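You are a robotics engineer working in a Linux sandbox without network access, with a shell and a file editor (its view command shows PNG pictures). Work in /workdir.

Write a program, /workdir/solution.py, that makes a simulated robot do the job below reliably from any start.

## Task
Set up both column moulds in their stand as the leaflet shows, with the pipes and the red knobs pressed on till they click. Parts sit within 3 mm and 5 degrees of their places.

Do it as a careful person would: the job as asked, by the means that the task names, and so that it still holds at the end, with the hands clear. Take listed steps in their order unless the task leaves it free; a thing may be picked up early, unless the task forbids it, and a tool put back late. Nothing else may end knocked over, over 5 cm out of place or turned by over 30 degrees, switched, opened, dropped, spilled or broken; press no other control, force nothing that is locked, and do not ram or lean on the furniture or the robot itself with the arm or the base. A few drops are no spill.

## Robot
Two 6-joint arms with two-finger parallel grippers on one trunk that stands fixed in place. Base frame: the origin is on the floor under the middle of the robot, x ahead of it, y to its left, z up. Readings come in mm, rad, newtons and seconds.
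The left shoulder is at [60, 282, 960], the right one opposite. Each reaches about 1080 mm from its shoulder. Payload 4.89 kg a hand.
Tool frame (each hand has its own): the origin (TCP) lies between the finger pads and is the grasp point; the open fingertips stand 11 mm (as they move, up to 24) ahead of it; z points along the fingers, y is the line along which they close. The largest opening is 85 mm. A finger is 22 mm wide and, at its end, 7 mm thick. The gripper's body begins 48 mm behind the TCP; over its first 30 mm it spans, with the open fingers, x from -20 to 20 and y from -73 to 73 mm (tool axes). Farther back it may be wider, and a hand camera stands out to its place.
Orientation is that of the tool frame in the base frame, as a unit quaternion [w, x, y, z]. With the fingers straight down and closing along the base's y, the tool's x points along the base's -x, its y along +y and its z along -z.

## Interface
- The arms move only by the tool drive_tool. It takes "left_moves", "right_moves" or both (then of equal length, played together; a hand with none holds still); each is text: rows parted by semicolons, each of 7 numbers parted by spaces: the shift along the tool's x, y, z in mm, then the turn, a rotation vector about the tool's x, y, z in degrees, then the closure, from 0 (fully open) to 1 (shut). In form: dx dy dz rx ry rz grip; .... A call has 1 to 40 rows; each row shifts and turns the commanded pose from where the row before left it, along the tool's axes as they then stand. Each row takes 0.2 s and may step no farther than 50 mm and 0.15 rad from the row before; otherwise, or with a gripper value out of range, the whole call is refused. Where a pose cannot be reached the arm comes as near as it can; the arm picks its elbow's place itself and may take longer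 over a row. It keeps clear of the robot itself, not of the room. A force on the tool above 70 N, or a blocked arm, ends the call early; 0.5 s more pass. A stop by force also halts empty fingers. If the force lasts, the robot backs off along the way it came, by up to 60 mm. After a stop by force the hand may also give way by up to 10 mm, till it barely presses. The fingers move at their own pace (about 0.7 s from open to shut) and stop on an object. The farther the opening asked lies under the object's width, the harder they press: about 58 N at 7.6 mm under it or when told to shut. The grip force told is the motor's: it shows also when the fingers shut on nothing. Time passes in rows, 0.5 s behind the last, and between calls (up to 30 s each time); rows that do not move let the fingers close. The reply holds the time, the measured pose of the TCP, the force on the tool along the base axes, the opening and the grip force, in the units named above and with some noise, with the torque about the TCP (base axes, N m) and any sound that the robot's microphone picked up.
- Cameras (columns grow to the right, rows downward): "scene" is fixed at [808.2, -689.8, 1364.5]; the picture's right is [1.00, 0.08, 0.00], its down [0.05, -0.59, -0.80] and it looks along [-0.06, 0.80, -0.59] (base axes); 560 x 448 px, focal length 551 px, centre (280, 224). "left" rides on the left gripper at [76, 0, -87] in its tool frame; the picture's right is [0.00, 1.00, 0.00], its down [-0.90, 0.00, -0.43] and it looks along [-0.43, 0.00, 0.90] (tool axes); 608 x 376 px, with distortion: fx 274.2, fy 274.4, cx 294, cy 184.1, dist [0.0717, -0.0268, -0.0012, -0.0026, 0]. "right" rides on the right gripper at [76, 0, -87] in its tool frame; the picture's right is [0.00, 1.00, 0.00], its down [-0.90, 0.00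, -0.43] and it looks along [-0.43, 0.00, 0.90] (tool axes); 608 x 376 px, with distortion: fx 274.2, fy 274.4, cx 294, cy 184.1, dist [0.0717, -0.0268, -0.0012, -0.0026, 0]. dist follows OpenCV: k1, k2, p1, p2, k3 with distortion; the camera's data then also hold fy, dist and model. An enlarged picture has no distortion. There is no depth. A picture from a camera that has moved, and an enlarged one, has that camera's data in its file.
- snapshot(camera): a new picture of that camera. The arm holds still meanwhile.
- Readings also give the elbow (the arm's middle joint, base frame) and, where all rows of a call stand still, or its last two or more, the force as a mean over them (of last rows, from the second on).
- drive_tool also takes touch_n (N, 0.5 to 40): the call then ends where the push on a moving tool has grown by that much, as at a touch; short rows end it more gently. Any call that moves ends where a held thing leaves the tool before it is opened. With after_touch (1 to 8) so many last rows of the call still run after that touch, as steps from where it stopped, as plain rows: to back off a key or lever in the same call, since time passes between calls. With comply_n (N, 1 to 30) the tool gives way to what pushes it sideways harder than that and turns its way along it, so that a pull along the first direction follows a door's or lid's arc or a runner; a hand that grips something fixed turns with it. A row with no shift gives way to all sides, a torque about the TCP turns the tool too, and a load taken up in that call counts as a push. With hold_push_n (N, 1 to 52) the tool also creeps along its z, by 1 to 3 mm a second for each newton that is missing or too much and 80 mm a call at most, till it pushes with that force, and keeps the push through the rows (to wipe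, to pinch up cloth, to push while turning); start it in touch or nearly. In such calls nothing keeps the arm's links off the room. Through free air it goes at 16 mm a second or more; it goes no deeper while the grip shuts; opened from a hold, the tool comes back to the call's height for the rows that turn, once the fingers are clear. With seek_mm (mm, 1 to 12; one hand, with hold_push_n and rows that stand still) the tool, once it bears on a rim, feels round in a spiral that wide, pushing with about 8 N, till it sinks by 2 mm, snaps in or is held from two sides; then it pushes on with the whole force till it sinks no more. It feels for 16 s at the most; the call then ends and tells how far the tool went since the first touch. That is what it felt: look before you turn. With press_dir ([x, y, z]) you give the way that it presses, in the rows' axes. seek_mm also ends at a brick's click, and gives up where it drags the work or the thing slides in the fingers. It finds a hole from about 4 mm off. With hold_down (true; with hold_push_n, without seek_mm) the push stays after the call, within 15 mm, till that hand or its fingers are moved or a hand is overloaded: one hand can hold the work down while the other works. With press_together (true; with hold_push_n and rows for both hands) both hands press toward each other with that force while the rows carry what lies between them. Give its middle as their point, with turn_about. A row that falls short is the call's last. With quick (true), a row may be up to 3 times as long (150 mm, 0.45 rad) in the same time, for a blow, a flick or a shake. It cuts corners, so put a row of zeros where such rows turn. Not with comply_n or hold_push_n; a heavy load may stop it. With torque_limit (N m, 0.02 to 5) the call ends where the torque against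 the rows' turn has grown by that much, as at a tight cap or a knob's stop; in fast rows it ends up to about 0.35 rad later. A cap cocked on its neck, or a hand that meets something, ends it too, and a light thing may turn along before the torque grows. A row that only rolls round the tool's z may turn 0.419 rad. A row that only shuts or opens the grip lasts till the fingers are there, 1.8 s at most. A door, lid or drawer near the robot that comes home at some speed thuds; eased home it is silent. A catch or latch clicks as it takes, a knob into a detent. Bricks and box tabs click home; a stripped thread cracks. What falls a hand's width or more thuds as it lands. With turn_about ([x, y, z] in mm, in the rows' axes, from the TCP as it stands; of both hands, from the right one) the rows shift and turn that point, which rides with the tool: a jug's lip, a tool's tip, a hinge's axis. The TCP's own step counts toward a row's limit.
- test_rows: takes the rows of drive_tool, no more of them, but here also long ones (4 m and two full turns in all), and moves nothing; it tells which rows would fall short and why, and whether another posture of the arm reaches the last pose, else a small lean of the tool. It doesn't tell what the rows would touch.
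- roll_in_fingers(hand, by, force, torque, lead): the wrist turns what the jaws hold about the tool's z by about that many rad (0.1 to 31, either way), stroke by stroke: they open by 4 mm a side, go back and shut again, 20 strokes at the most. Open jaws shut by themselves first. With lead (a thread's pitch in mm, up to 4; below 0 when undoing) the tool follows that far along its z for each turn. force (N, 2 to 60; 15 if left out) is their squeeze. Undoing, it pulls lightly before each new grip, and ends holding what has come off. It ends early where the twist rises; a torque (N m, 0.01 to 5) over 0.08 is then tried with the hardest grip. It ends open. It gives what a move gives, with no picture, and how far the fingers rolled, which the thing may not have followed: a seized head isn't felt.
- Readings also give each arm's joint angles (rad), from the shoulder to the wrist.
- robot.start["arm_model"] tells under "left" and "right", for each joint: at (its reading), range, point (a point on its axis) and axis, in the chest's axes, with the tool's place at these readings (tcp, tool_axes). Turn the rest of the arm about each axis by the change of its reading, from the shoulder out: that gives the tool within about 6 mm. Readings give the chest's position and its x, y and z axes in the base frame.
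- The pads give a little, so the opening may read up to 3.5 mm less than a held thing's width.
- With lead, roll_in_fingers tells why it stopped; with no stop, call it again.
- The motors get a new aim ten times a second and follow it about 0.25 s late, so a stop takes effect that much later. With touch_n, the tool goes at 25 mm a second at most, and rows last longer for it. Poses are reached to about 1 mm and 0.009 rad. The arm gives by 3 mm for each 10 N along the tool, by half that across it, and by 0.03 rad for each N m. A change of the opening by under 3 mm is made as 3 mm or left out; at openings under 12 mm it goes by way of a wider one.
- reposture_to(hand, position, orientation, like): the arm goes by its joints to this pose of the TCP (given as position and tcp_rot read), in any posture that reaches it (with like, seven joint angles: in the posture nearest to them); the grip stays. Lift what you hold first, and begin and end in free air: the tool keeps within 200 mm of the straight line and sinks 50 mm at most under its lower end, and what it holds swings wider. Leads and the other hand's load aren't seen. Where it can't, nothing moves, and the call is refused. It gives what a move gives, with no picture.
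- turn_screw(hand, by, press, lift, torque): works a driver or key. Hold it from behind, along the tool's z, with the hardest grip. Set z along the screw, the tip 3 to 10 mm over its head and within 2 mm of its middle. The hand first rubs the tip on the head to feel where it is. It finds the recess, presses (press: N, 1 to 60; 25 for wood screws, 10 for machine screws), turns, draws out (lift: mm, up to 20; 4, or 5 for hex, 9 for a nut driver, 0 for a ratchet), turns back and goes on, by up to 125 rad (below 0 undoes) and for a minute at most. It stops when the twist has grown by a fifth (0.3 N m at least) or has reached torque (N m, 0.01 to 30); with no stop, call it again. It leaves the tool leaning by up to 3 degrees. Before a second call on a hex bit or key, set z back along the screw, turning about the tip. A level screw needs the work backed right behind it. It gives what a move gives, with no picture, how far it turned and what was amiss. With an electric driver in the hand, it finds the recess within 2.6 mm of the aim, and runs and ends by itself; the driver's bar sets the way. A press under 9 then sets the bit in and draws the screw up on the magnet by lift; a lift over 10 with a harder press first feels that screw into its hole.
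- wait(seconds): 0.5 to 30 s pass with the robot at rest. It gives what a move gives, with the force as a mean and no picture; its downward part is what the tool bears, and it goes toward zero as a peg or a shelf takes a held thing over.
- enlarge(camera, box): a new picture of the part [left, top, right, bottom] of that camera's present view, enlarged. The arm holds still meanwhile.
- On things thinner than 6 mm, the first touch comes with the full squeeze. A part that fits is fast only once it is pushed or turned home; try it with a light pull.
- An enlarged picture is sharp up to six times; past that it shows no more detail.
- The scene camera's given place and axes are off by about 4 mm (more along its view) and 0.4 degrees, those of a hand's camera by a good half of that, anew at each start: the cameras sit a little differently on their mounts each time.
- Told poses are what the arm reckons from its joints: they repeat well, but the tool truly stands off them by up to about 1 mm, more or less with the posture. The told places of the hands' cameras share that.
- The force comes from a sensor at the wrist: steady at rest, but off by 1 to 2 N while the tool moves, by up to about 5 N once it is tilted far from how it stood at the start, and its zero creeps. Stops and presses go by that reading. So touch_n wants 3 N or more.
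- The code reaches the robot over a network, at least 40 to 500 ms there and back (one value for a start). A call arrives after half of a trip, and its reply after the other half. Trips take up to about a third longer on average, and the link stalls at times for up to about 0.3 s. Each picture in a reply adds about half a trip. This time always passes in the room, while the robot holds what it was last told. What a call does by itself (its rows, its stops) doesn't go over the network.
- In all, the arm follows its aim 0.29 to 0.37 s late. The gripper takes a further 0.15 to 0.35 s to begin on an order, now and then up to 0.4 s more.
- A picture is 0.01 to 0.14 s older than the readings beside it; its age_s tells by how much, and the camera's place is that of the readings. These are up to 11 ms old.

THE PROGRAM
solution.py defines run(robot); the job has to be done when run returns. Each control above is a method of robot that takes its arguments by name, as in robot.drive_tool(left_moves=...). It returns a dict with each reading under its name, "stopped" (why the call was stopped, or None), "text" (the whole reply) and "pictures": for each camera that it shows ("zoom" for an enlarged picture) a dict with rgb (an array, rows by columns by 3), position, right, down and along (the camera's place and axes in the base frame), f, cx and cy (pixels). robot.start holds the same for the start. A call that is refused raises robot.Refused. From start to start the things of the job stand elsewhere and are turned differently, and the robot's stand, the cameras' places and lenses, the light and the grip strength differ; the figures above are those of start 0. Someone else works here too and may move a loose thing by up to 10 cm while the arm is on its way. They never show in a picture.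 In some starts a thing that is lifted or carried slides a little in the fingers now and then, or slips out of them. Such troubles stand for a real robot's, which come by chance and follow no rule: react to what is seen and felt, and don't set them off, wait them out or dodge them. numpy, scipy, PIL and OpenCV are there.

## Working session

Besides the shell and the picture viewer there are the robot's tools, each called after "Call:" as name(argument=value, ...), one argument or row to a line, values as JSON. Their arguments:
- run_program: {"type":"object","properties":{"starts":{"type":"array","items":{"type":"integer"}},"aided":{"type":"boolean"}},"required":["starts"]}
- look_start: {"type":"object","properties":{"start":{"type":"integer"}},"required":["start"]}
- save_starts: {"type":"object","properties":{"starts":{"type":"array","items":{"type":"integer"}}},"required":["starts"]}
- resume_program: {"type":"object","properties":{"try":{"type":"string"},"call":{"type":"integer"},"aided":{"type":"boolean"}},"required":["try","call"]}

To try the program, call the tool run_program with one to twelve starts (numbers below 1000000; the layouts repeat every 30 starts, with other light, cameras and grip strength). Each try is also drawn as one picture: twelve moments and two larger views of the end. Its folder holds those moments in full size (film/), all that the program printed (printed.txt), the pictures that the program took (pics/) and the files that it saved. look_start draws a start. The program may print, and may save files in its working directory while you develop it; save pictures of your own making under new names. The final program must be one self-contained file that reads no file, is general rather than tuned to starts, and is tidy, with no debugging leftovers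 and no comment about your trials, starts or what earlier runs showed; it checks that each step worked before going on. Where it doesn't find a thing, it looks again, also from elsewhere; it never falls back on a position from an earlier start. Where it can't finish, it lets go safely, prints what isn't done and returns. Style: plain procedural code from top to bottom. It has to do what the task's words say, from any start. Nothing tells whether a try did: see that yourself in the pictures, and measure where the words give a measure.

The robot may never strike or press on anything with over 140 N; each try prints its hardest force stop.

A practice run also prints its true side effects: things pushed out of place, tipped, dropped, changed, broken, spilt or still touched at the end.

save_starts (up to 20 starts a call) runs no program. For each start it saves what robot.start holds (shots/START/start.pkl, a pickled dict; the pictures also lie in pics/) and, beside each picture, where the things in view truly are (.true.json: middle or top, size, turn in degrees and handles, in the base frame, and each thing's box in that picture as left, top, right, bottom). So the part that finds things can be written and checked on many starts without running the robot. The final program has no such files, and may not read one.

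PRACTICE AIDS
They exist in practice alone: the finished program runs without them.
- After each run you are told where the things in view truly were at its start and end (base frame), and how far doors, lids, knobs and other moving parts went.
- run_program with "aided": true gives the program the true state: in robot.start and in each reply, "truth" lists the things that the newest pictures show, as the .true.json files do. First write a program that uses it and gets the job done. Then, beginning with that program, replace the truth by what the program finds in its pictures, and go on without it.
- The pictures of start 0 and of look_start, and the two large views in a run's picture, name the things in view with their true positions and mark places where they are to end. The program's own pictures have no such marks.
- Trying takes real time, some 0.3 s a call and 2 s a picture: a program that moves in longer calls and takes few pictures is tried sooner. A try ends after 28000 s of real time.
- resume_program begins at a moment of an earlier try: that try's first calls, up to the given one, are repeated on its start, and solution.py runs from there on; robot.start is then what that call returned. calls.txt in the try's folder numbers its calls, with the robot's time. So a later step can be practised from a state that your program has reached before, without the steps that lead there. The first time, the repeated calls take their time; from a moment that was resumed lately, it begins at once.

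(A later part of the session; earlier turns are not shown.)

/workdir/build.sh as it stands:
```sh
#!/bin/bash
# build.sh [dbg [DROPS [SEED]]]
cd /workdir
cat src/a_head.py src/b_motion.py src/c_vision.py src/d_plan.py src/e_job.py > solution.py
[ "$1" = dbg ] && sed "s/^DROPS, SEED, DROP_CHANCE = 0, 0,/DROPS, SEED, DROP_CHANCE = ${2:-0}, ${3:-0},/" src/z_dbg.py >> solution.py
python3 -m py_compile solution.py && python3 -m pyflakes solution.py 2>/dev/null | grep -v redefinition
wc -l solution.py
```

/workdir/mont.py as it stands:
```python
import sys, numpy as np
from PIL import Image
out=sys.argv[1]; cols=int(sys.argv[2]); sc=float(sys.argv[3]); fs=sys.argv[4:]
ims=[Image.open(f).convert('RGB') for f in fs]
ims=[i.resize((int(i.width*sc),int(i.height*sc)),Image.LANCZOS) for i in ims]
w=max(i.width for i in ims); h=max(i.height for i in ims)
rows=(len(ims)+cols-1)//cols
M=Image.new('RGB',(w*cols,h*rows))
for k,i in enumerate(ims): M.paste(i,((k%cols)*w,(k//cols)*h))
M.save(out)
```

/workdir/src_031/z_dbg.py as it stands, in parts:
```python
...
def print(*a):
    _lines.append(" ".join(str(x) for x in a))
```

Call:
run_program(
  starts=[20,21,22,23,24,25,26,27],
)

```text
start 20: the program ran to its end; ended at 1233 s after 684 calls; force stops 0; side effects: none; picture: runs/037_start20/film.png
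truly, at the start (base frame, mm): column stand middle [490.0, 29.0, 750.0], turned 68.0 degrees; end cup middle [411.0, 332.0, 761.0], turned -90.0 degrees; pull rod middle [511.0, -191.0, 826.0], turned -93.0 degrees; guide lid middle [421.0, -187.0, 758.0], turned -93.0 degrees; end cup middle [353.0, 245.0, 759.0], turned 42.0 degrees; pull rod middle [506.0, -295.0, 826.0], turned -93.0 degrees; guide lid middle [416.0, -291.0, 758.0], turned -93.0 degrees; column pipe middle [537.0, 368.0, 774.0], turned -93.0 degrees; pull knob middle [320.0, -190.0, 760.0], turned -163.0 degrees; column pipe middle [516.0, 247.0, 774.0], turned 42.0 degrees; pull knob middle [333.0, -286.0, 760.0], turned 87.0 degrees; column mould leaflet middle [756.0, 94.0, 873.0], turned -89.0 degrees; face cloth middle [611.0, -557.0, 760.0], its own corners [[631.0, -483.0, 745.0], [555.0, -546.0, 743.0], [589.0, -700.0, 743.0], [708.0, -496.0, 745.0]], 35% lying open; rod board middle [424.0, -239.0, 744.0], turned -93.0 degrees; pipe board middle [463.0, 280.0, 744.0], turned -90.0 degrees
truly, at the end (base frame, mm): column stand middle [490.0, 29.0, 750.0], turned 68.0 degrees; end cup middle [511.0, 77.0, 760.0], turned -107.0 degrees; pull rod middle [472.0, -19.0, 829.0], turned -40.0 degrees; guide lid middle [472.0, -19.0, 864.0], turned -93.0 degrees; end cup middle [471.0, -19.0, 760.0], turned 6.0 degrees; pull rod middle [512.0, 77.0, 829.0], turned -74.0 degrees; guide lid middle [511.0, 77.0, 864.0], turned -86.0 degrees; column pipe middle [471.0, -19.0, 807.0], turned -40.0 degrees; pull knob middle [472.0, -19.0, 906.0], turned -169.0 degrees; column pipe middle [511.0, 77.0, 807.0], turned 137.0 degrees; pull knob middle [512.0, 77.0, 906.0], turned 93.0 degrees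; face cloth middle [611.0, -557.0, 760.0], its own corners [[631.0, -483.0, 745.0], [555.0, -546.0, 743.0], [589.0, -700.0, 743.0], [708.0, -496.0, 745.0]], 35% lying open
A cup slipped out of the left hand.
A rod slipped out of the right hand.
A rod slipped out of the right hand.
A rod slipped out of the right hand.
Both moulds are set up.

start 21: the program ran to its end; ended at 900 s after 592 calls; force stops 0; side effects: none; picture: runs/037_start21/film.png
truly, at the start (base frame, mm): column stand middle [603.0, 60.0, 750.0], turned 16.0 degrees; end cup middle [527.0, 367.0, 761.0], turned -70.0 degrees; pull rod middle [677.0, -81.0, 826.0], turned -179.0 degrees; guide lid middle [575.0, -95.0, 758.0], turned -116.0 degrees; end cup middle [513.0, 236.0, 760.0], turned 56.0 degrees; pull rod middle [666.0, -228.0, 826.0], turned -87.0 degrees; guide lid middle [584.0, -279.0, 758.0], turned -133.0 degrees; column pipe middle [596.0, 391.0, 774.0], turned 167.0 degrees; pull knob middle [459.0, -106.0, 760.0], turned -78.0 degrees; column pipe middle [575.0, 280.0, 774.0], turned -128.0 degrees; pull knob middle [494.0, -238.0, 760.0], turned 93.0 degrees; rod board middle [578.0, -181.0, 744.0], turned -87.0 degrees; pipe board middle [593.0, 336.0, 744.0], turned -70.0 degrees; face cloth middle [761.0, -507.0, 760.0], its own corners [[780.0, -434.0, 745.0], [705.0, -496.0, 743.0], [739.0, -651.0, 743.0], [857.0, -446.0, 745.0]], 35% lying open
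truly, at the end (base frame, mm): column stand middle [603.0, 60.0, 750.0], turned 16.0 degrees; end cup middle [654.0, 75.0, 760.0], turned -83.0 degrees; pull rod middle [555.0, 47.0, 829.0], turned 136.0 degrees; guide lid middle [554.0, 47.0, 864.0], turned -118.0 degrees; end cup middle [554.0, 46.0, 760.0], turned 125.0 degrees; pull rod middle [655.0, 74.0, 829.0], turned -74.0 degrees; guide lid middle [654.0, 74.0, 864.0], turned -133.0 degrees; column pipe middle [554.0, 46.0, 807.0], turned 123.0 degrees; pull knob middle [555.0, 47.0, 906.0], turned -92.0 degrees; column pipe middle [654.0, 74.0, 807.0], turned -172.0 degrees; pull knob middle [655.0, 74.0, 906.0], turned 107.0 degrees
A rod slipped out of the right hand.
Both moulds are set up.

start 22: the program ran to its end; ended at 929 s after 540 calls; force stops 0; side effects: none; picture: runs/037_start22/film.png
truly, at the start (base frame, mm): column stand middle [500.0, 49.0, 750.0], turned -95.0 degrees; end cup middle [385.0, 409.0, 761.0], turned -92.0 degrees; pull rod middle [317.0, 20.0, 752.0], turned -179.0 degrees; guide lid middle [458.0, -134.0, 758.0], turned 83.0 degrees; end cup middle [361.0, 279.0, 761.0], turned -24.0 degrees; pull rod middle [525.0, -242.0, 826.0], turned -90.0 degrees; guide lid middle [434.0, -261.0, 758.0], turned -115.0 degrees; column pipe middle [480.0, 388.0, 774.0], turned 26.0 degrees; pull knob middle [394.0, -137.0, 760.0], turned -81.0 degrees; column pipe middle [525.0, 176.0, 765.0], turned -100.0 degrees; rod board middle [440.0, -190.0, 744.0], turned -90.0 degrees; face cloth middle [611.0, -507.0, 760.0], its own corners [[631.0, -433.0, 745.0], [555.0, -496.0, 743.0], [589.0, -650.0, 743.0], [708.0, -446.0, 745.0]], 35% lying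 open; column mould leaflet middle [761.0, -30.0, 873.0], turned -84.0 degrees; pipe board middle [435.0, 355.0, 744.0], turned -92.0 degrees
truly, at the end (base frame, mm): column stand middle [500.0, 49.0, 750.0], turned -95.0 degrees; end cup middle [505.0, 102.0, 760.0], turned -97.0 degrees; pull rod middle [497.0, -3.0, 829.0], turned 175.0 degrees; guide lid middle [496.0, -2.0, 864.0], turned 75.0 degrees; end cup middle [497.0, -3.0, 760.0], turned -29.0 degrees; pull rod middle [506.0, 102.0, 829.0], turned -60.0 degrees; guide lid middle [506.0, 102.0, 864.0], turned -101.0 degrees; column pipe middle [505.0, 102.0, 807.0], turned 115.0 degrees; pull knob middle [497.0, -3.0, 906.0], turned -86.0 degrees; column pipe middle [497.0, -3.0, 807.0], turned 131.0 degrees; pull knob middle [506.0, 102.0, 906.0], turned 107.0 degrees; face cloth middle [611.0, -507.0, 760.0], its own corners [[631.0, -433.0, 745.0], [555.0, -496.0, 743.0], [589.0, -650.0, 743.0], [708.0, -446.0, 745.0]], 35% lying open; pipe board middle [435.0, 355.0, 744.0], turned -92.0 degrees
Both moulds are set up.

start 23: the program ran to its end; ended at 838 s after 538 calls; force stops 0; side effects: none; picture: runs/037_start23/film.png
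truly, at the start (base frame, mm): column stand middle [502.0, 44.0, 750.0], turned 56.0 degrees; end cup middle [414.0, 387.0, 761.0], turned -103.0 degrees; pull rod middle [600.0, -130.0, 826.0], turned 133.0 degrees; guide lid middle [502.0, -148.0, 758.0], turned 4.0 degrees; end cup middle [398.0, 293.0, 761.0], turned 87.0 degrees; pull rod middle [576.0, -245.0, 826.0], turned -86.0 degrees; guide lid middle [473.0, -269.0, 758.0], turned 5.0 degrees; column pipe middle [517.0, 408.0, 774.0], turned 119.0 degrees; pull knob middle [322.0, -226.0, 751.0], turned 66.0 degrees; column pipe middle [473.0, 244.0, 774.0], turned -137.0 degrees; pull knob middle [404.0, -257.0, 760.0], turned 94.0 degrees; face cloth middle [661.0, -507.0, 760.0], its own corners [[681.0, -433.0, 745.0], [605.0, -496.0, 743.0], [639.0, -650.0, 743.0], [758.0, -446.0, 745.0]], 35% lying open; column mould leaflet middle [813.0, 134.0, 873.0], turned -75.0 degrees; pipe board middle [453.0, 325.0, 744.0], turned -103.0 degrees; rod board middle [488.0, -199.0, 744.0], turned -86.0 degrees
truly, at the end (base frame, mm): column stand middle [502.0, 44.0, 750.0], turned 56.0 degrees; end cup middle [532.0, 87.0, 760.0], turned -108.0 degrees; pull rod middle [475.0, 1.0, 829.0], turned 137.0 degrees; guide lid middle [474.0, 1.0, 864.0], turned 10.0 degrees; end cup middle [474.0, 1.0, 760.0], turned 76.0 degrees; guide lid middle [533.0, 87.0, 864.0], turned 11.0 degrees; column pipe middle [474.0, 1.0, 807.0], turned 139.0 degrees; pull knob middle [475.0, 1.0, 906.0], turned 123.0 degrees; column pipe middle [532.0, 87.0, 807.0], turned 160.0 degrees; pull knob middle [533.0, 87.0, 906.0], turned 102.0 degrees; pipe board middle [453.0, 325.0, 744.0], turned -103.0 degrees; face cloth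 middle [661.0, -507.0, 760.0], its own corners [[681.0, -433.0, 745.0], [605.0, -496.0, 743.0], [639.0, -650.0, 743.0], [758.0, -446.0, 745.0]], 35% lying open
Both moulds are set up.

start 24: the program ran to its end; ended at 767 s after 522 calls; force stops 0; side effects: none; picture: runs/037_start24/film.png
truly, at the start (base frame, mm): column stand middle [571.0, 57.0, 750.0], turned -108.0 degrees; end cup middle [440.0, 405.0, 761.0], turned -103.0 degrees; pull rod middle [590.0, -164.0, 826.0], turned -110.0 degrees; guide lid middle [359.0, -91.0, 756.0], turned -103.0 degrees; end cup middle [389.0, 283.0, 761.0], turned -80.0 degrees; pull rod middle [570.0, -240.0, 826.0], turned -88.0 degrees; guide lid middle [462.0, -214.0, 758.0], turned -10.0 degrees; column pipe middle [568.0, 390.0, 774.0], turned 137.0 degrees; pull knob middle [376.0, -182.0, 760.0], turned 9.0 degrees; column pipe middle [486.0, 266.0, 774.0], turned -117.0 degrees; pull knob middle [397.0, -245.0, 760.0], turned 92.0 degrees; face cloth middle [661.0, -507.0, 760.0], its own corners [[681.0, -433.0, 745.0], [605.0, -496.0, 743.0], [639.0, -650.0, 743.0], [758.0, -446.0, 745.0]], 35% lying open; pipe board middle [478.0, 343.0, 744.0], turned -103.0 degrees; column mould leaflet middle [814.0, -19.0, 873.0], turned -79.0 degrees; rod board middle [483.0, -191.0, 744.0], turned -88.0 degrees
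truly, at the end (base frame, mm): column stand middle [571.0, 57.0, 750.0], turned -108.0 degrees; end cup middle [556.0, 8.0, 760.0], turned -124.0 degrees; pull rod middle [556.0, 9.0, 829.0], turned -106.0 degrees; guide lid middle [556.0, 9.0, 864.0], turned 177.0 degrees; end cup middle [588.0, 107.0, 760.0], turned -77.0 degrees; pull rod middle [588.0, 107.0, 829.0], turned -77.0 degrees; guide lid middle [588.0, 107.0, 864.0], turned -2.0 degrees; column pipe middle [556.0, 8.0, 807.0], turned 138.0 degrees; pull knob middle [556.0, 9.0, 906.0], turned 5.0 degrees; column pipe middle [588.0, 107.0, 807.0], turned -159.0 degrees; pull knob middle [588.0, 107.0, 906.0], turned 98.0 degrees; pipe board middle [478.0, 343.0, 744.0], turned -103.0 degrees; face cloth middle [661.0, -507.0, 760.0], its own corners [[681.0, -433.0, 745.0], [605.0, -496.0, 743.0], [639.0, -650.0, 743.0], [758.0, -446.0, 745.0]], 35% lying open
A cup slipped out of the left hand.
Both moulds are set up.

start 25: the program ran to its end; ended at 750 s after 515 calls; force stops 0; side effects: none; picture: runs/037_start25/film.png
truly, at the start (base frame, mm): column stand middle [452.0, 53.0, 750.0], turned 157.0 degrees; end cup middle [345.0, 328.0, 761.0], turned -89.0 degrees; pull rod middle [271.0, -219.0, 826.0], turned -39.0 degrees; guide lid middle [351.0, -154.0, 758.0], turned -72.0 degrees; end cup middle [355.0, 192.0, 761.0], turned -175.0 degrees; pull rod middle [476.0, -289.0, 826.0], turned -91.0 degrees; guide lid middle [386.0, -288.0, 758.0], turned -91.0 degrees; column pipe middle [421.0, 369.0, 774.0], turned -133.0 degrees; pull knob middle [355.0, -348.0, 751.0], turned 12.0 degrees; column pipe middle [446.0, 256.0, 774.0], turned -76.0 degrees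; pull knob middle [303.0, -287.0, 760.0], turned 89.0 degrees; face cloth middle [561.0, -557.0, 760.0], its own corners [[581.0, -483.0, 745.0], [505.0, -546.0, 743.0], [539.0, -700.0, 743.0], [658.0, -496.0, 745.0]], 35% lying open; column mould leaflet middle [702.0, 24.0, 873.0], turned -92.0 degrees; rod board middle [392.0, -236.0, 744.0], turned -91.0 degrees
truly, at the end (base frame, mm): column stand middle [452.0, 53.0, 750.0], turned 157.0 degrees; end cup middle [404.0, 74.0, 760.0], turned -110.0 degrees; pull rod middle [499.0, 31.0, 829.0], turned -37.0 degrees; guide lid middle [404.0, 75.0, 864.0], turned -73.0 degrees; end cup middle [499.0, 32.0, 760.0], turned -173.0 degrees; pull rod middle [405.0, 75.0, 829.0], turned -69.0 degrees; guide lid middle [499.0, 32.0, 864.0], turned -79.0 degrees; column pipe middle [499.0, 32.0, 807.0], turned 161.0 degrees; pull knob middle [499.0, 31.0, 906.0], turned -42.0 degrees; column pipe middle [404.0, 74.0, 807.0], turned 131.0 degrees; pull knob middle [405.0, 75.0, 906.0], turned 110.0 degrees; face cloth middle [561.0, -557.0, 760.0], its own corners [[581.0, -483.0, 745.0], [505.0, -546.0, 743.0], [539.0, -700.0, 743.0], [658.0, -496.0, 745.0]], 35% lying open
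Both moulds are set up.

start 26: the program ran to its end; ended at 537 s after 334 calls; force stops 0; side effects: none; picture: runs/037_start26/film.png
truly, at the start (base frame, mm): column stand middle [483.0, 120.0, 750.0], turned -70.0 degrees; end cup middle [305.0, 436.0, 761.0], turned -84.0 degrees; pull rod middle [477.0, 48.0, 765.0], turned 179.0 degrees; guide lid middle [373.0, -116.0, 758.0], turned -145.0 degrees; end cup middle [370.0, 303.0, 761.0], turned -173.0 degrees; pull rod middle [475.0, -202.0, 826.0], turned -93.0 degrees; guide lid middle [477.0, -125.0, 758.0], turned -178.0 degrees; column pipe middle [279.0, 294.0, 774.0], turned 154.0 degrees; pull knob middle [286.0, 8.0, 751.0], turned -106.0 degrees; column pipe middle [522.0, 364.0, 765.0], turned 19.0 degrees; pull knob middle [302.0, -193.0, 760.0], turned 87.0 degrees; column mould leaflet middle [693.0, 155.0, 873.0], turned -88.0 degrees; face cloth middle [561.0, -457.0, 760.0], its own corners [[580.0, -384.0, 745.0], [505.0, -446.0, 743.0], [539.0, -601.0, 743.0], [657.0, -396.0, 745.0]], 35% lying open; rod board middle [393.0, -146.0, 744.0], turned -93.0 degrees; pipe board middle [362.0, 390.0, 744.0], turned -84.0 degrees
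truly, at the end (base frame, mm): column stand middle [483.0, 120.0, 750.0], turned -70.0 degrees; end cup middle [302.0, 435.0, 761.0], turned -84.0 degrees; pull rod middle [468.0, 51.0, 765.0], turned -169.0 degrees; guide lid middle [373.0, -116.0, 758.0], turned -145.0 degrees; end cup middle [501.0, 71.0, 760.0], turned 174.0 degrees; pull rod middle [475.0, -202.0, 826.0], turned -93.0 degrees; guide lid middle [477.0, -125.0, 758.0], turned -178.0 degrees; column pipe middle [331.0, 104.0, 795.0], turned -71.0 degrees; pull knob middle [286.0, 8.0, 751.0], turned -106.0 degrees; column pipe middle [522.0, 364.0, 765.0], turned 19.0 degrees; pull knob middle [302.0, -193.0, 760.0], turned 87.0 degrees; face cloth middle [561.0, -457.0, 760.0], its own corners [[580.0, -384.0, 745.0], [505.0, -446.0, 743.0], [539.0, -601.0, 743.0], [657.0, -396.0, 745.0]], 35% lying open; pipe board middle [362.0, 390.0, 744.0], turned -84.0 degrees
Not done: cup of mould 2, pipe of mould 1, pipe of mould 2, rod of mould 1, rod of mould 2, lid of mould 1, lid of mould 2, knob of mould 1, knob of mould 2

start 27: the program ran to its end; ended at 820 s after 496 calls; force stops 0; side effects: none; picture: runs/037_start27/film.png
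truly, at the start (base frame, mm): column stand middle [658.0, 58.0, 750.0], turned 19.0 degrees; end cup middle [513.0, 397.0, 761.0], turned -105.0 degrees; pull rod middle [693.0, -128.0, 826.0], turned -16.0 degrees; guide lid middle [602.0, -134.0, 758.0], turned -76.0 degrees; end cup middle [518.0, 312.0, 761.0], turned 84.0 degrees; pull rod middle [675.0, -275.0, 826.0], turned -95.0 degrees; guide lid middle [580.0, -286.0, 758.0], turned -107.0 degrees; column pipe middle [640.0, 385.0, 774.0], turned -132.0 degrees; pull knob middle [483.0, -145.0, 760.0], turned -71.0 degrees; column pipe middle [604.0, 261.0, 774.0], turned 169.0 degrees; pull knob middle [502.0, -260.0, 760.0], turned 85.0 degrees; rod board middle [594.0, -216.0, 744.0], turned -95.0 degrees; pipe board middle [550.0, 334.0, 744.0], turned -105.0 degrees; column mould leaflet middle [919.0, 146.0, 873.0], turned -99.0 degrees; face cloth middle [761.0, -507.0, 760.0], its own corners [[781.0, -433.0, 745.0], [705.0, -496.0, 743.0], [739.0, -650.0, 743.0], [858.0, -446.0, 745.0]], 35% lying open
truly, at the end (base frame, mm): column stand middle [658.0, 58.0, 750.0], turned 19.0 degrees; end cup middle [708.0, 75.0, 760.0], turned -120.0 degrees; pull rod middle [610.0, 40.0, 829.0], turned -17.0 degrees; guide lid middle [610.0, 40.0, 864.0], turned -74.0 degrees; end cup middle [609.0, 41.0, 760.0], turned 63.0 degrees; pull rod middle [709.0, 75.0, 829.0], turned -86.0 degrees; guide lid middle [709.0, 75.0, 864.0], turned -97.0 degrees; column pipe middle [609.0, 41.0, 807.0], turned 161.0 degrees; pull knob middle [610.0, 40.0, 906.0], turned -74.0 degrees; column pipe middle [708.0, 75.0, 807.0], turned 176.0 degrees; pipe board middle [550.0, 334.0, 744.0], turned -105.0 degrees
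Both moulds are set up.
```

View /workdir/runs/037_start26/film.png

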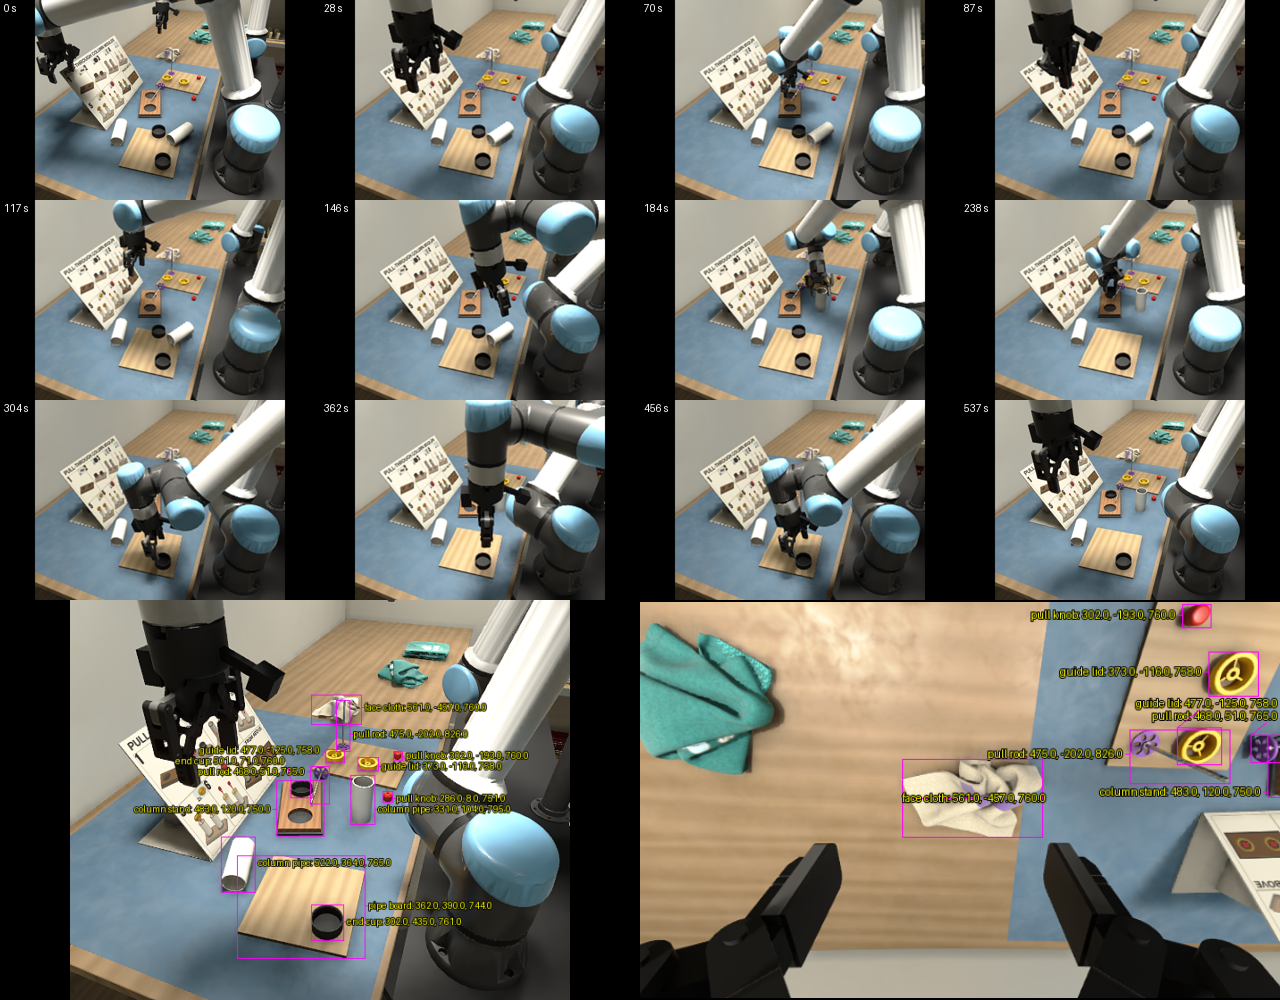

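```bash
cd /workdir; ls runs/037_start27 runs/037_start27/film; ls runs/037_start26/pics | wc -l
```

```text
runs/037_start27:
calls.txt
film
film.png
pics
printed.txt
solution.py

runs/037_start27/film:
00_0s.png
01_27s.png
02_80s.png
03_110s.png
04_138s.png
05_194s.png
06_247s.png
07_352s.png
08_442s.png
09_554s.png
10_759s.png
11_820s.png
208
```

```bash
cd /workdir; ./build.sh dbg; python3 -c "
from PIL import Image
im=Image.open('runs/037_start27/film.png'); print(im.size); im.crop((0,600,1280,1000)).save('tmp/a.png')"
```

```text
1924 solution.py
(1280, 1000)
```

View /workdir/tmp/a.png

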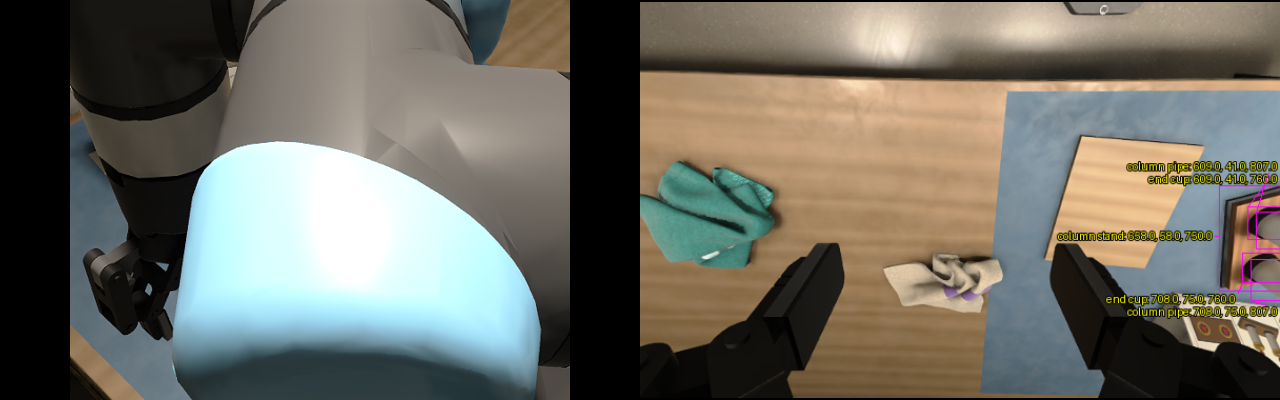

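Call:
run_program(
  starts=[26,56],
  aided=true,
)

```text
start 26: the program ran to its end; ended at 514 s after 335 calls; force stops 0; side effects: none; picture: runs/038_start26/film.png
truly, at the start (base frame, mm): column stand middle [483.0, 120.0, 750.0], turned -70.0 degrees; end cup middle [305.0, 436.0, 761.0], turned -84.0 degrees; pull rod middle [477.0, 48.0, 765.0], turned 179.0 degrees; guide lid middle [373.0, -116.0, 758.0], turned -145.0 degrees; end cup middle [370.0, 303.0, 761.0], turned -173.0 degrees; pull rod middle [475.0, -202.0, 826.0], turned -93.0 degrees; guide lid middle [477.0, -125.0, 758.0], turned -178.0 degrees; column pipe middle [279.0, 294.0, 774.0], turned 154.0 degrees; pull knob middle [286.0, 8.0, 751.0], turned -106.0 degrees; column pipe middle [522.0, 364.0, 765.0], turned 19.0 degrees; pull knob middle [302.0, -193.0, 760.0], turned 87.0 degrees; column mould leaflet middle [693.0, 155.0, 873.0], turned -88.0 degrees; face cloth middle [561.0, -457.0, 760.0], its own corners [[580.0, -384.0, 745.0], [505.0, -446.0, 743.0], [539.0, -601.0, 743.0], [657.0, -396.0, 745.0]], 35% lying open; rod board middle [393.0, -146.0, 744.0], turned -93.0 degrees; pipe board middle [362.0, 390.0, 744.0], turned -84.0 degrees
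truly, at the end (base frame, mm): 
cpu 48s rss 329 Not done: cup of mould 2, pipe of mould 1, pipe of mould 2, rod of mould 1, rod of mould 2, lid of mould 1, lid of mould 2, knob of mould 1, knob of mould 2 | NOREACH pick! put_down!

start 56: the program ran to its end; ended at 1256 s after 776 calls; force stops 0; side effects: none; picture: runs/038_start56/film.png
truly, at the start (base frame, mm): column stand middle [483.0, 120.0, 750.0], turned -70.0 degrees; pull rod middle [477.0, 48.0, 765.0], turned 179.0 degrees; guide lid middle [373.0, -116.0, 758.0], turned -145.0 degrees; end cup middle [370.0, 303.0, 761.0], turned -173.0 degrees; pull rod middle [475.0, -202.0, 826.0], turned -93.0 degrees; guide lid middle [477.0, -125.0, 758.0], turned -178.0 degrees; column pipe middle [279.0, 294.0, 774.0], turned 154.0 degrees; pull knob middle [286.0, 8.0, 751.0], turned -106.0 degrees; column pipe middle [522.0, 364.0, 765.0], turned 19.0 degrees; pull knob middle [302.0, -193.0, 760.0], turned 87.0 degrees; column mould leaflet middle [693.0, 155.0, 873.0], turned -88.0 degrees; rod board middle [393.0, -146.0, 744.0], turned -93.0 degrees; face cloth middle [561.0, -457.0, 760.0], its own corners [[580.0, -384.0, 745.0], [505.0, -446.0, 743.0], [539.0, -601.0, 743.0], [657.0, -396.0, 745.0]], 35% lying open; pipe board middle [362.0, 390.0, 744.0], turned -84.0 degrees
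truly, at the end (base frame, mm): column stand middle [483.0, 120.0, 750.0], turned -70.0 degrees; end cup middle [502.0, 72.0, 760.0], turned -92.0 degrees; pull rod middle [466.0, 168.0, 829.0], turned -151.0 degrees; guide lid middle [503.0, 72.0, 864.0], turned -166.0 degrees; end cup middle [466.0, 169.0, 760.0], turned -168.0 degrees; guide lid middle [466.0, 168.0, 864.0], turned -153.0 degrees; column pipe middle [502.0, 72.0, 807.0], turned -52.0 degrees; pull knob middle [466.0, 168.0, 906.0], turned -178.0 degrees; column pipe middle [466.0, 169.0, 807.0], turned -75.0 degrees; pull knob middle [503.0, 72.0, 906.0], turned 78.0 degrees; face cloth middle [561.0, -457.0, 760.0], its own corners [[580.0, -384.0, 745.0], [505.0, -446.0, 743.0], [539.0, -601.0, 743.0], [657.0, -396.0, 745.0]], 35% lying open; pipe board middle [362.0, 390.0, 744.0], turned -84.0 degrees
cpu 168s rss 517 Both moulds are set up. | NOROUTE carry! gauge! insert! lose! put_down!
```

```bash
cd /workdir; cut -c1-260 runs/038_start26/trace.txt | grep -v "measure_held" | sed -n 7,75p
```

```text
127  gauge() -> True [1s]
127 get_bearings() -> True [19s]
134 survey(pipe,[522.6,364.2,764.8],0) -> [<[539.6,311.2,770.6] z[-0.32,0.95,-0.0]>] [1s]
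142 survey(pipe,[281.5,295.2,769.8],0) -> [<[254.4,246.1,778.6] z[0.48,0.88,0.01]>] [1s]
142 teeters(<[254.4,246.1,778.6] z[0.48,0.88,0.01]>) -> True [0s]
148 survey(pipe,[280.5,294.5,779.2],0) -> [<[254.3,246.1,779.1] z[0.48,0.88,0.01]>] [1s]
148 teeters(<[254.3,246.1,779.1] z[0.48,0.88,0.01]>) -> True [0s]
148 choose(pipe,46.00,0.00) -> plan(left pipe c8.2 w68.0 g<[294.7,320.8,785.1] z[-0.33,-0.61,-0.72]> held<[56.6,0.0,63.6] z[-0.71,0.0,-0.71]> put<[336.3,94.9,832.7] z[-0.35,0.61,-0.71]>) [0s]
      #0 pick pipe [v38] at [255.1,249.1,777.6] d[0.8,3.0,-1.1] a0.3 sup 0.69 merit 0.78
164 pick() -> True [0s]
169  carry() -> True [0s]
      drive left {'touch_n': 4} at [337.8,92.6,829.7] off [0.5,-1.5,7.3] F[0.6, 1.6, -0.4] op 48.7 stopped in row 36 (left hand): the force on the tool changed
182 put_down() -> True [0s]
182 teeters(<[334.2,98.2,745.2] z[0.0,-0.0,1.0]>) -> False [0s]
182 teeters(<[539.6,311.2,770.6] z[-0.32,0.95,-0.0]>) -> False [0s]
182 teeters(<[334.2,98.2,745.2] z[0.0,-0.0,1.0]>) -> False [0s]
182 teeters(<[539.6,311.2,770.6] z[-0.32,0.95,-0.0]>) -> False [0s]
192  survey(cup,[373.3,304.1,758.1],0) -> [<[370.1,302.7,755.5] z[-0.0,-0.0,1.0]>,<[304.4,435.3,755.2] z[0.0,-0.0,1.0]>] [5s]
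192  choose(cup,110.00,0.00) -> plan(left cup c1.7 w76.0 g<[370.0,302.7,789.5] z[0.0,0.0,-1.0]> held<[0.0,0.0,34.1] z[-0.0,-0.0,-1.0]> put<[502.1,70.6,787.8] z[0.0,-0.0,-1.0]>) [0s]
      #7 pick cup [v44] at [369.7,302.8,755.5] d[-0.4,0.1,-0.0] a0.1 sup 0.79 merit 1.08
211  pick() -> True [0s]
217   carry() -> True [0s]
      #10 track_stand stand [v45,v46] at [482.9,119.7,765.7] d[-0.9,0.5,-0.1] a0.0 sup 0.80 merit 0.00
      drive left {'touch_n': 6} at [500.9,71.1,806.4] off [-0.6,-0.1,1.7] F[-0.6, -0.3, 0.8] op 57.5 stopped in row 5 (left hand): the force on the tool changed 
230   carry() -> True [0s]
      #13 track_stand stand [v48,v49] at [483.1,119.6,765.6] d[0.2,-0.2,-0.0] a0.0 sup 0.80 merit 0.00
      drive left {'touch_n': 4} at [501.0,71.8,795.5] off [-0.2,0.5,10.9] F[-0.1, -0.8, 0.9] op 57.5 stopped in row 6 (left hand): the force on the tool changed 
248   carry() -> True [0s]
      #16 track_stand stand [v51,v52] at [482.7,119.7,765.5] d[-0.4,0.1,-0.1] a0.0 sup 0.84 merit 0.00
      drive left {'touch_n': 4} at [499.3,72.2,798.4] off [-0.8,0.2,13.8] F[-0.9, -0.7, -0.4] op 57.5 stopped in row 7 (left hand): the force on the tool changed 
263   carry() -> True [0s]
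      #19 track_stand stand [v54,v55] at [481.5,120.4,765.5] d[-1.2,0.8,-0.0] a0.0 sup 0.80 merit 0.00
      drive left {'touch_n': 4} at [496.8,73.6,788.2] off [0.1,0.0,3.9] F[-1.6, -0.8, 0.9] op 57.5 stopped in row 13 (left hand): the force on the tool changed
279  insert() -> True [1s]
      #20 track_stand stand [v57,v59] at [483.0,119.5,765.4] d[1.5,-0.9,-0.1] a0.0 sup 0.86 merit 0.00
      #21 is_seated cup [v58,v60] at [500.9,71.1,754.5] d[-0.4,0.3,1.1] a0.4 sup 0.80 merit 0.94
286   is_seated(left,cup,0) -> True [0s]
286  secure(cup,0) -> None [0s]
286 fit_one(cup,0) -> None [7s]
294  survey(cup,[304.4,435.3,767.7],0) -> [<[304.4,435.4,755.6] z[-0.0,0.0,1.0]>] [1s]
294  choose(cup,110.00,0.00) -> plan(left cup c3.4 w76.0 g<[308.9,435.2,793.6] z[-0.26,0.01,-0.97]> held<[-5.4,0.0,37.8] z[0.26,0.0,-0.97]> put<[469.0,167.0,791.3] z[-0.25,0.07,-0.97]>) [0s]
      #22 pick cup [v65] at [305.8,435.5,755.6] d[1.3,0.1,0.0] a0.0 sup 0.81 merit 1.13
314  pick() -> False [0s]
314 fit_one(cup,1) -> None [2s]
325  survey(cup,[304.4,435.4,768.1],1) -> [<[305.9,431.3,755.7] z[0.0,-0.0,1.0]>] [2s]
325  choose(cup,110.00,0.00) -> plan(left cup c3.4 w76.0 g<[310.6,431.4,793.7] z[-0.26,-0.0,-0.97]> held<[-5.4,0.0,37.8] z[0.26,0.0,-0.97]> put<[469.0,167.0,791.3] z[-0.25,0.07,-0.97]>) [1s]
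      #23 pick cup [v70] at [305.7,432.1,755.6] d[-0.2,0.8,-0.1] a0.1 sup 0.80 merit 1.12
348  pick() -> False [0s]
348 fit_one(cup,1) -> None [3s]
355  survey(cup,[305.9,431.3,768.2],0) -> [<[304.2,433.0,755.4] z[-0.0,-0.0,1.0]>] [1s]
355  choose(cup,110.00,0.00) -> plan(left cup c3.5 w76.0 g<[308.5,432.3,793.4] z[-0.25,0.04,-0.97]> held<[-5.4,0.0,37.8] z[0.26,0.0,-0.97]> put<[469.0,167.0,791.3] z[-0.25,0.07,-0.97]>) [0s]
      #24 pick cup [v75] at [305.4,432.7,755.4] d[1.2,-0.3,0.0] a0.0 sup 0.83 merit 1.15
374  pick() -> False [0s]
374 fit_one(cup,1) -> None [2s]
383  survey(cup,[304.1,433.0,767.9],1) -> [<[305.5,439.6,755.0] z[-0.0,-0.0,1.0]>] [1s]
383  choose(cup,110.00,0.00) -> plan(left cup c3.7 w76.0 g<[309.0,442.4,793.0] z[-0.2,-0.16,-0.97]> held<[-5.4,-0.0,37.8] z[0.26,0.0,-0.97]> put<[469.0,167.0,791.3] z[-0.25,0.07,-0.97]>) [0s]
      #25 pick cup [v80] at [306.3,439.1,755.3] d[0.7,-0.5,0.3] a0.1 sup 0.77 merit 1.09
402  pick() -> False [0s]
402 fit_one(cup,1) -> None [2s]
410  survey(cup,[305.5,439.6,767.5],0) -> [<[297.4,447.8,755.3] z[-0.0,-0.0,1.0]>] [1s]
410  choose(cup,110.00,0.00) -> plan(left cup c4.0 w76.0 g<[301.3,449.8,793.2] z[-0.23,-0.11,-0.97]> held<[-5.4,0.0,37.8] z[0.26,0.0,-0.97]> put<[469.0,167.0,791.3] z[-0.25,0.07,-0.97]>) [0s]
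      #26 pick cup [v85] at [298.5,448.1,755.3] d[1.0,0.3,0.0] a0.1 sup 0.70 merit 1.03
      drive left {} at [302.5,450.5,868.6] off [0.0,0.4,3.0] F[0.1, -1.3, -0.2] op 76.0 fell short
428  pick() -> False [0s]
428 fit_one(cup,1) -> None [2s]
436  survey(cup,[297.4,447.8,767.8],1) -> [<[301.9,442.8,755.4] z[-0.0,0.0,1.0]>] [1s]
436  choose(cup,110.00,0.00) -> plan(left cup c4.0 w76.0 g<[305.1,446.0,793.4] z[-0.18,-0.18,-0.97]> held<[-5.4,0.0,37.8] z[0.26,0.0,-0.97]> put<[469.0,167.0,791.3] z[-0.25,0.07,-0.97]>) [0s]
      #27 pick cup [v90] at [301.6,443.9,755.5] d[-0.3,1.1,0.1] a0.1 sup 0.78 merit 1.11
455  pick() -> False [0s]
```

```bash
cd /workdir; ls runs/037_start27/pics | grep png | tail -4; python3 mont.py tmp/a.png 2 1 $(ls runs/037_start27/pics/*.png | tail -2)
```

```text
538_zoom.png
539_zoom.png
542_zoom.png
543_zoom.png
```

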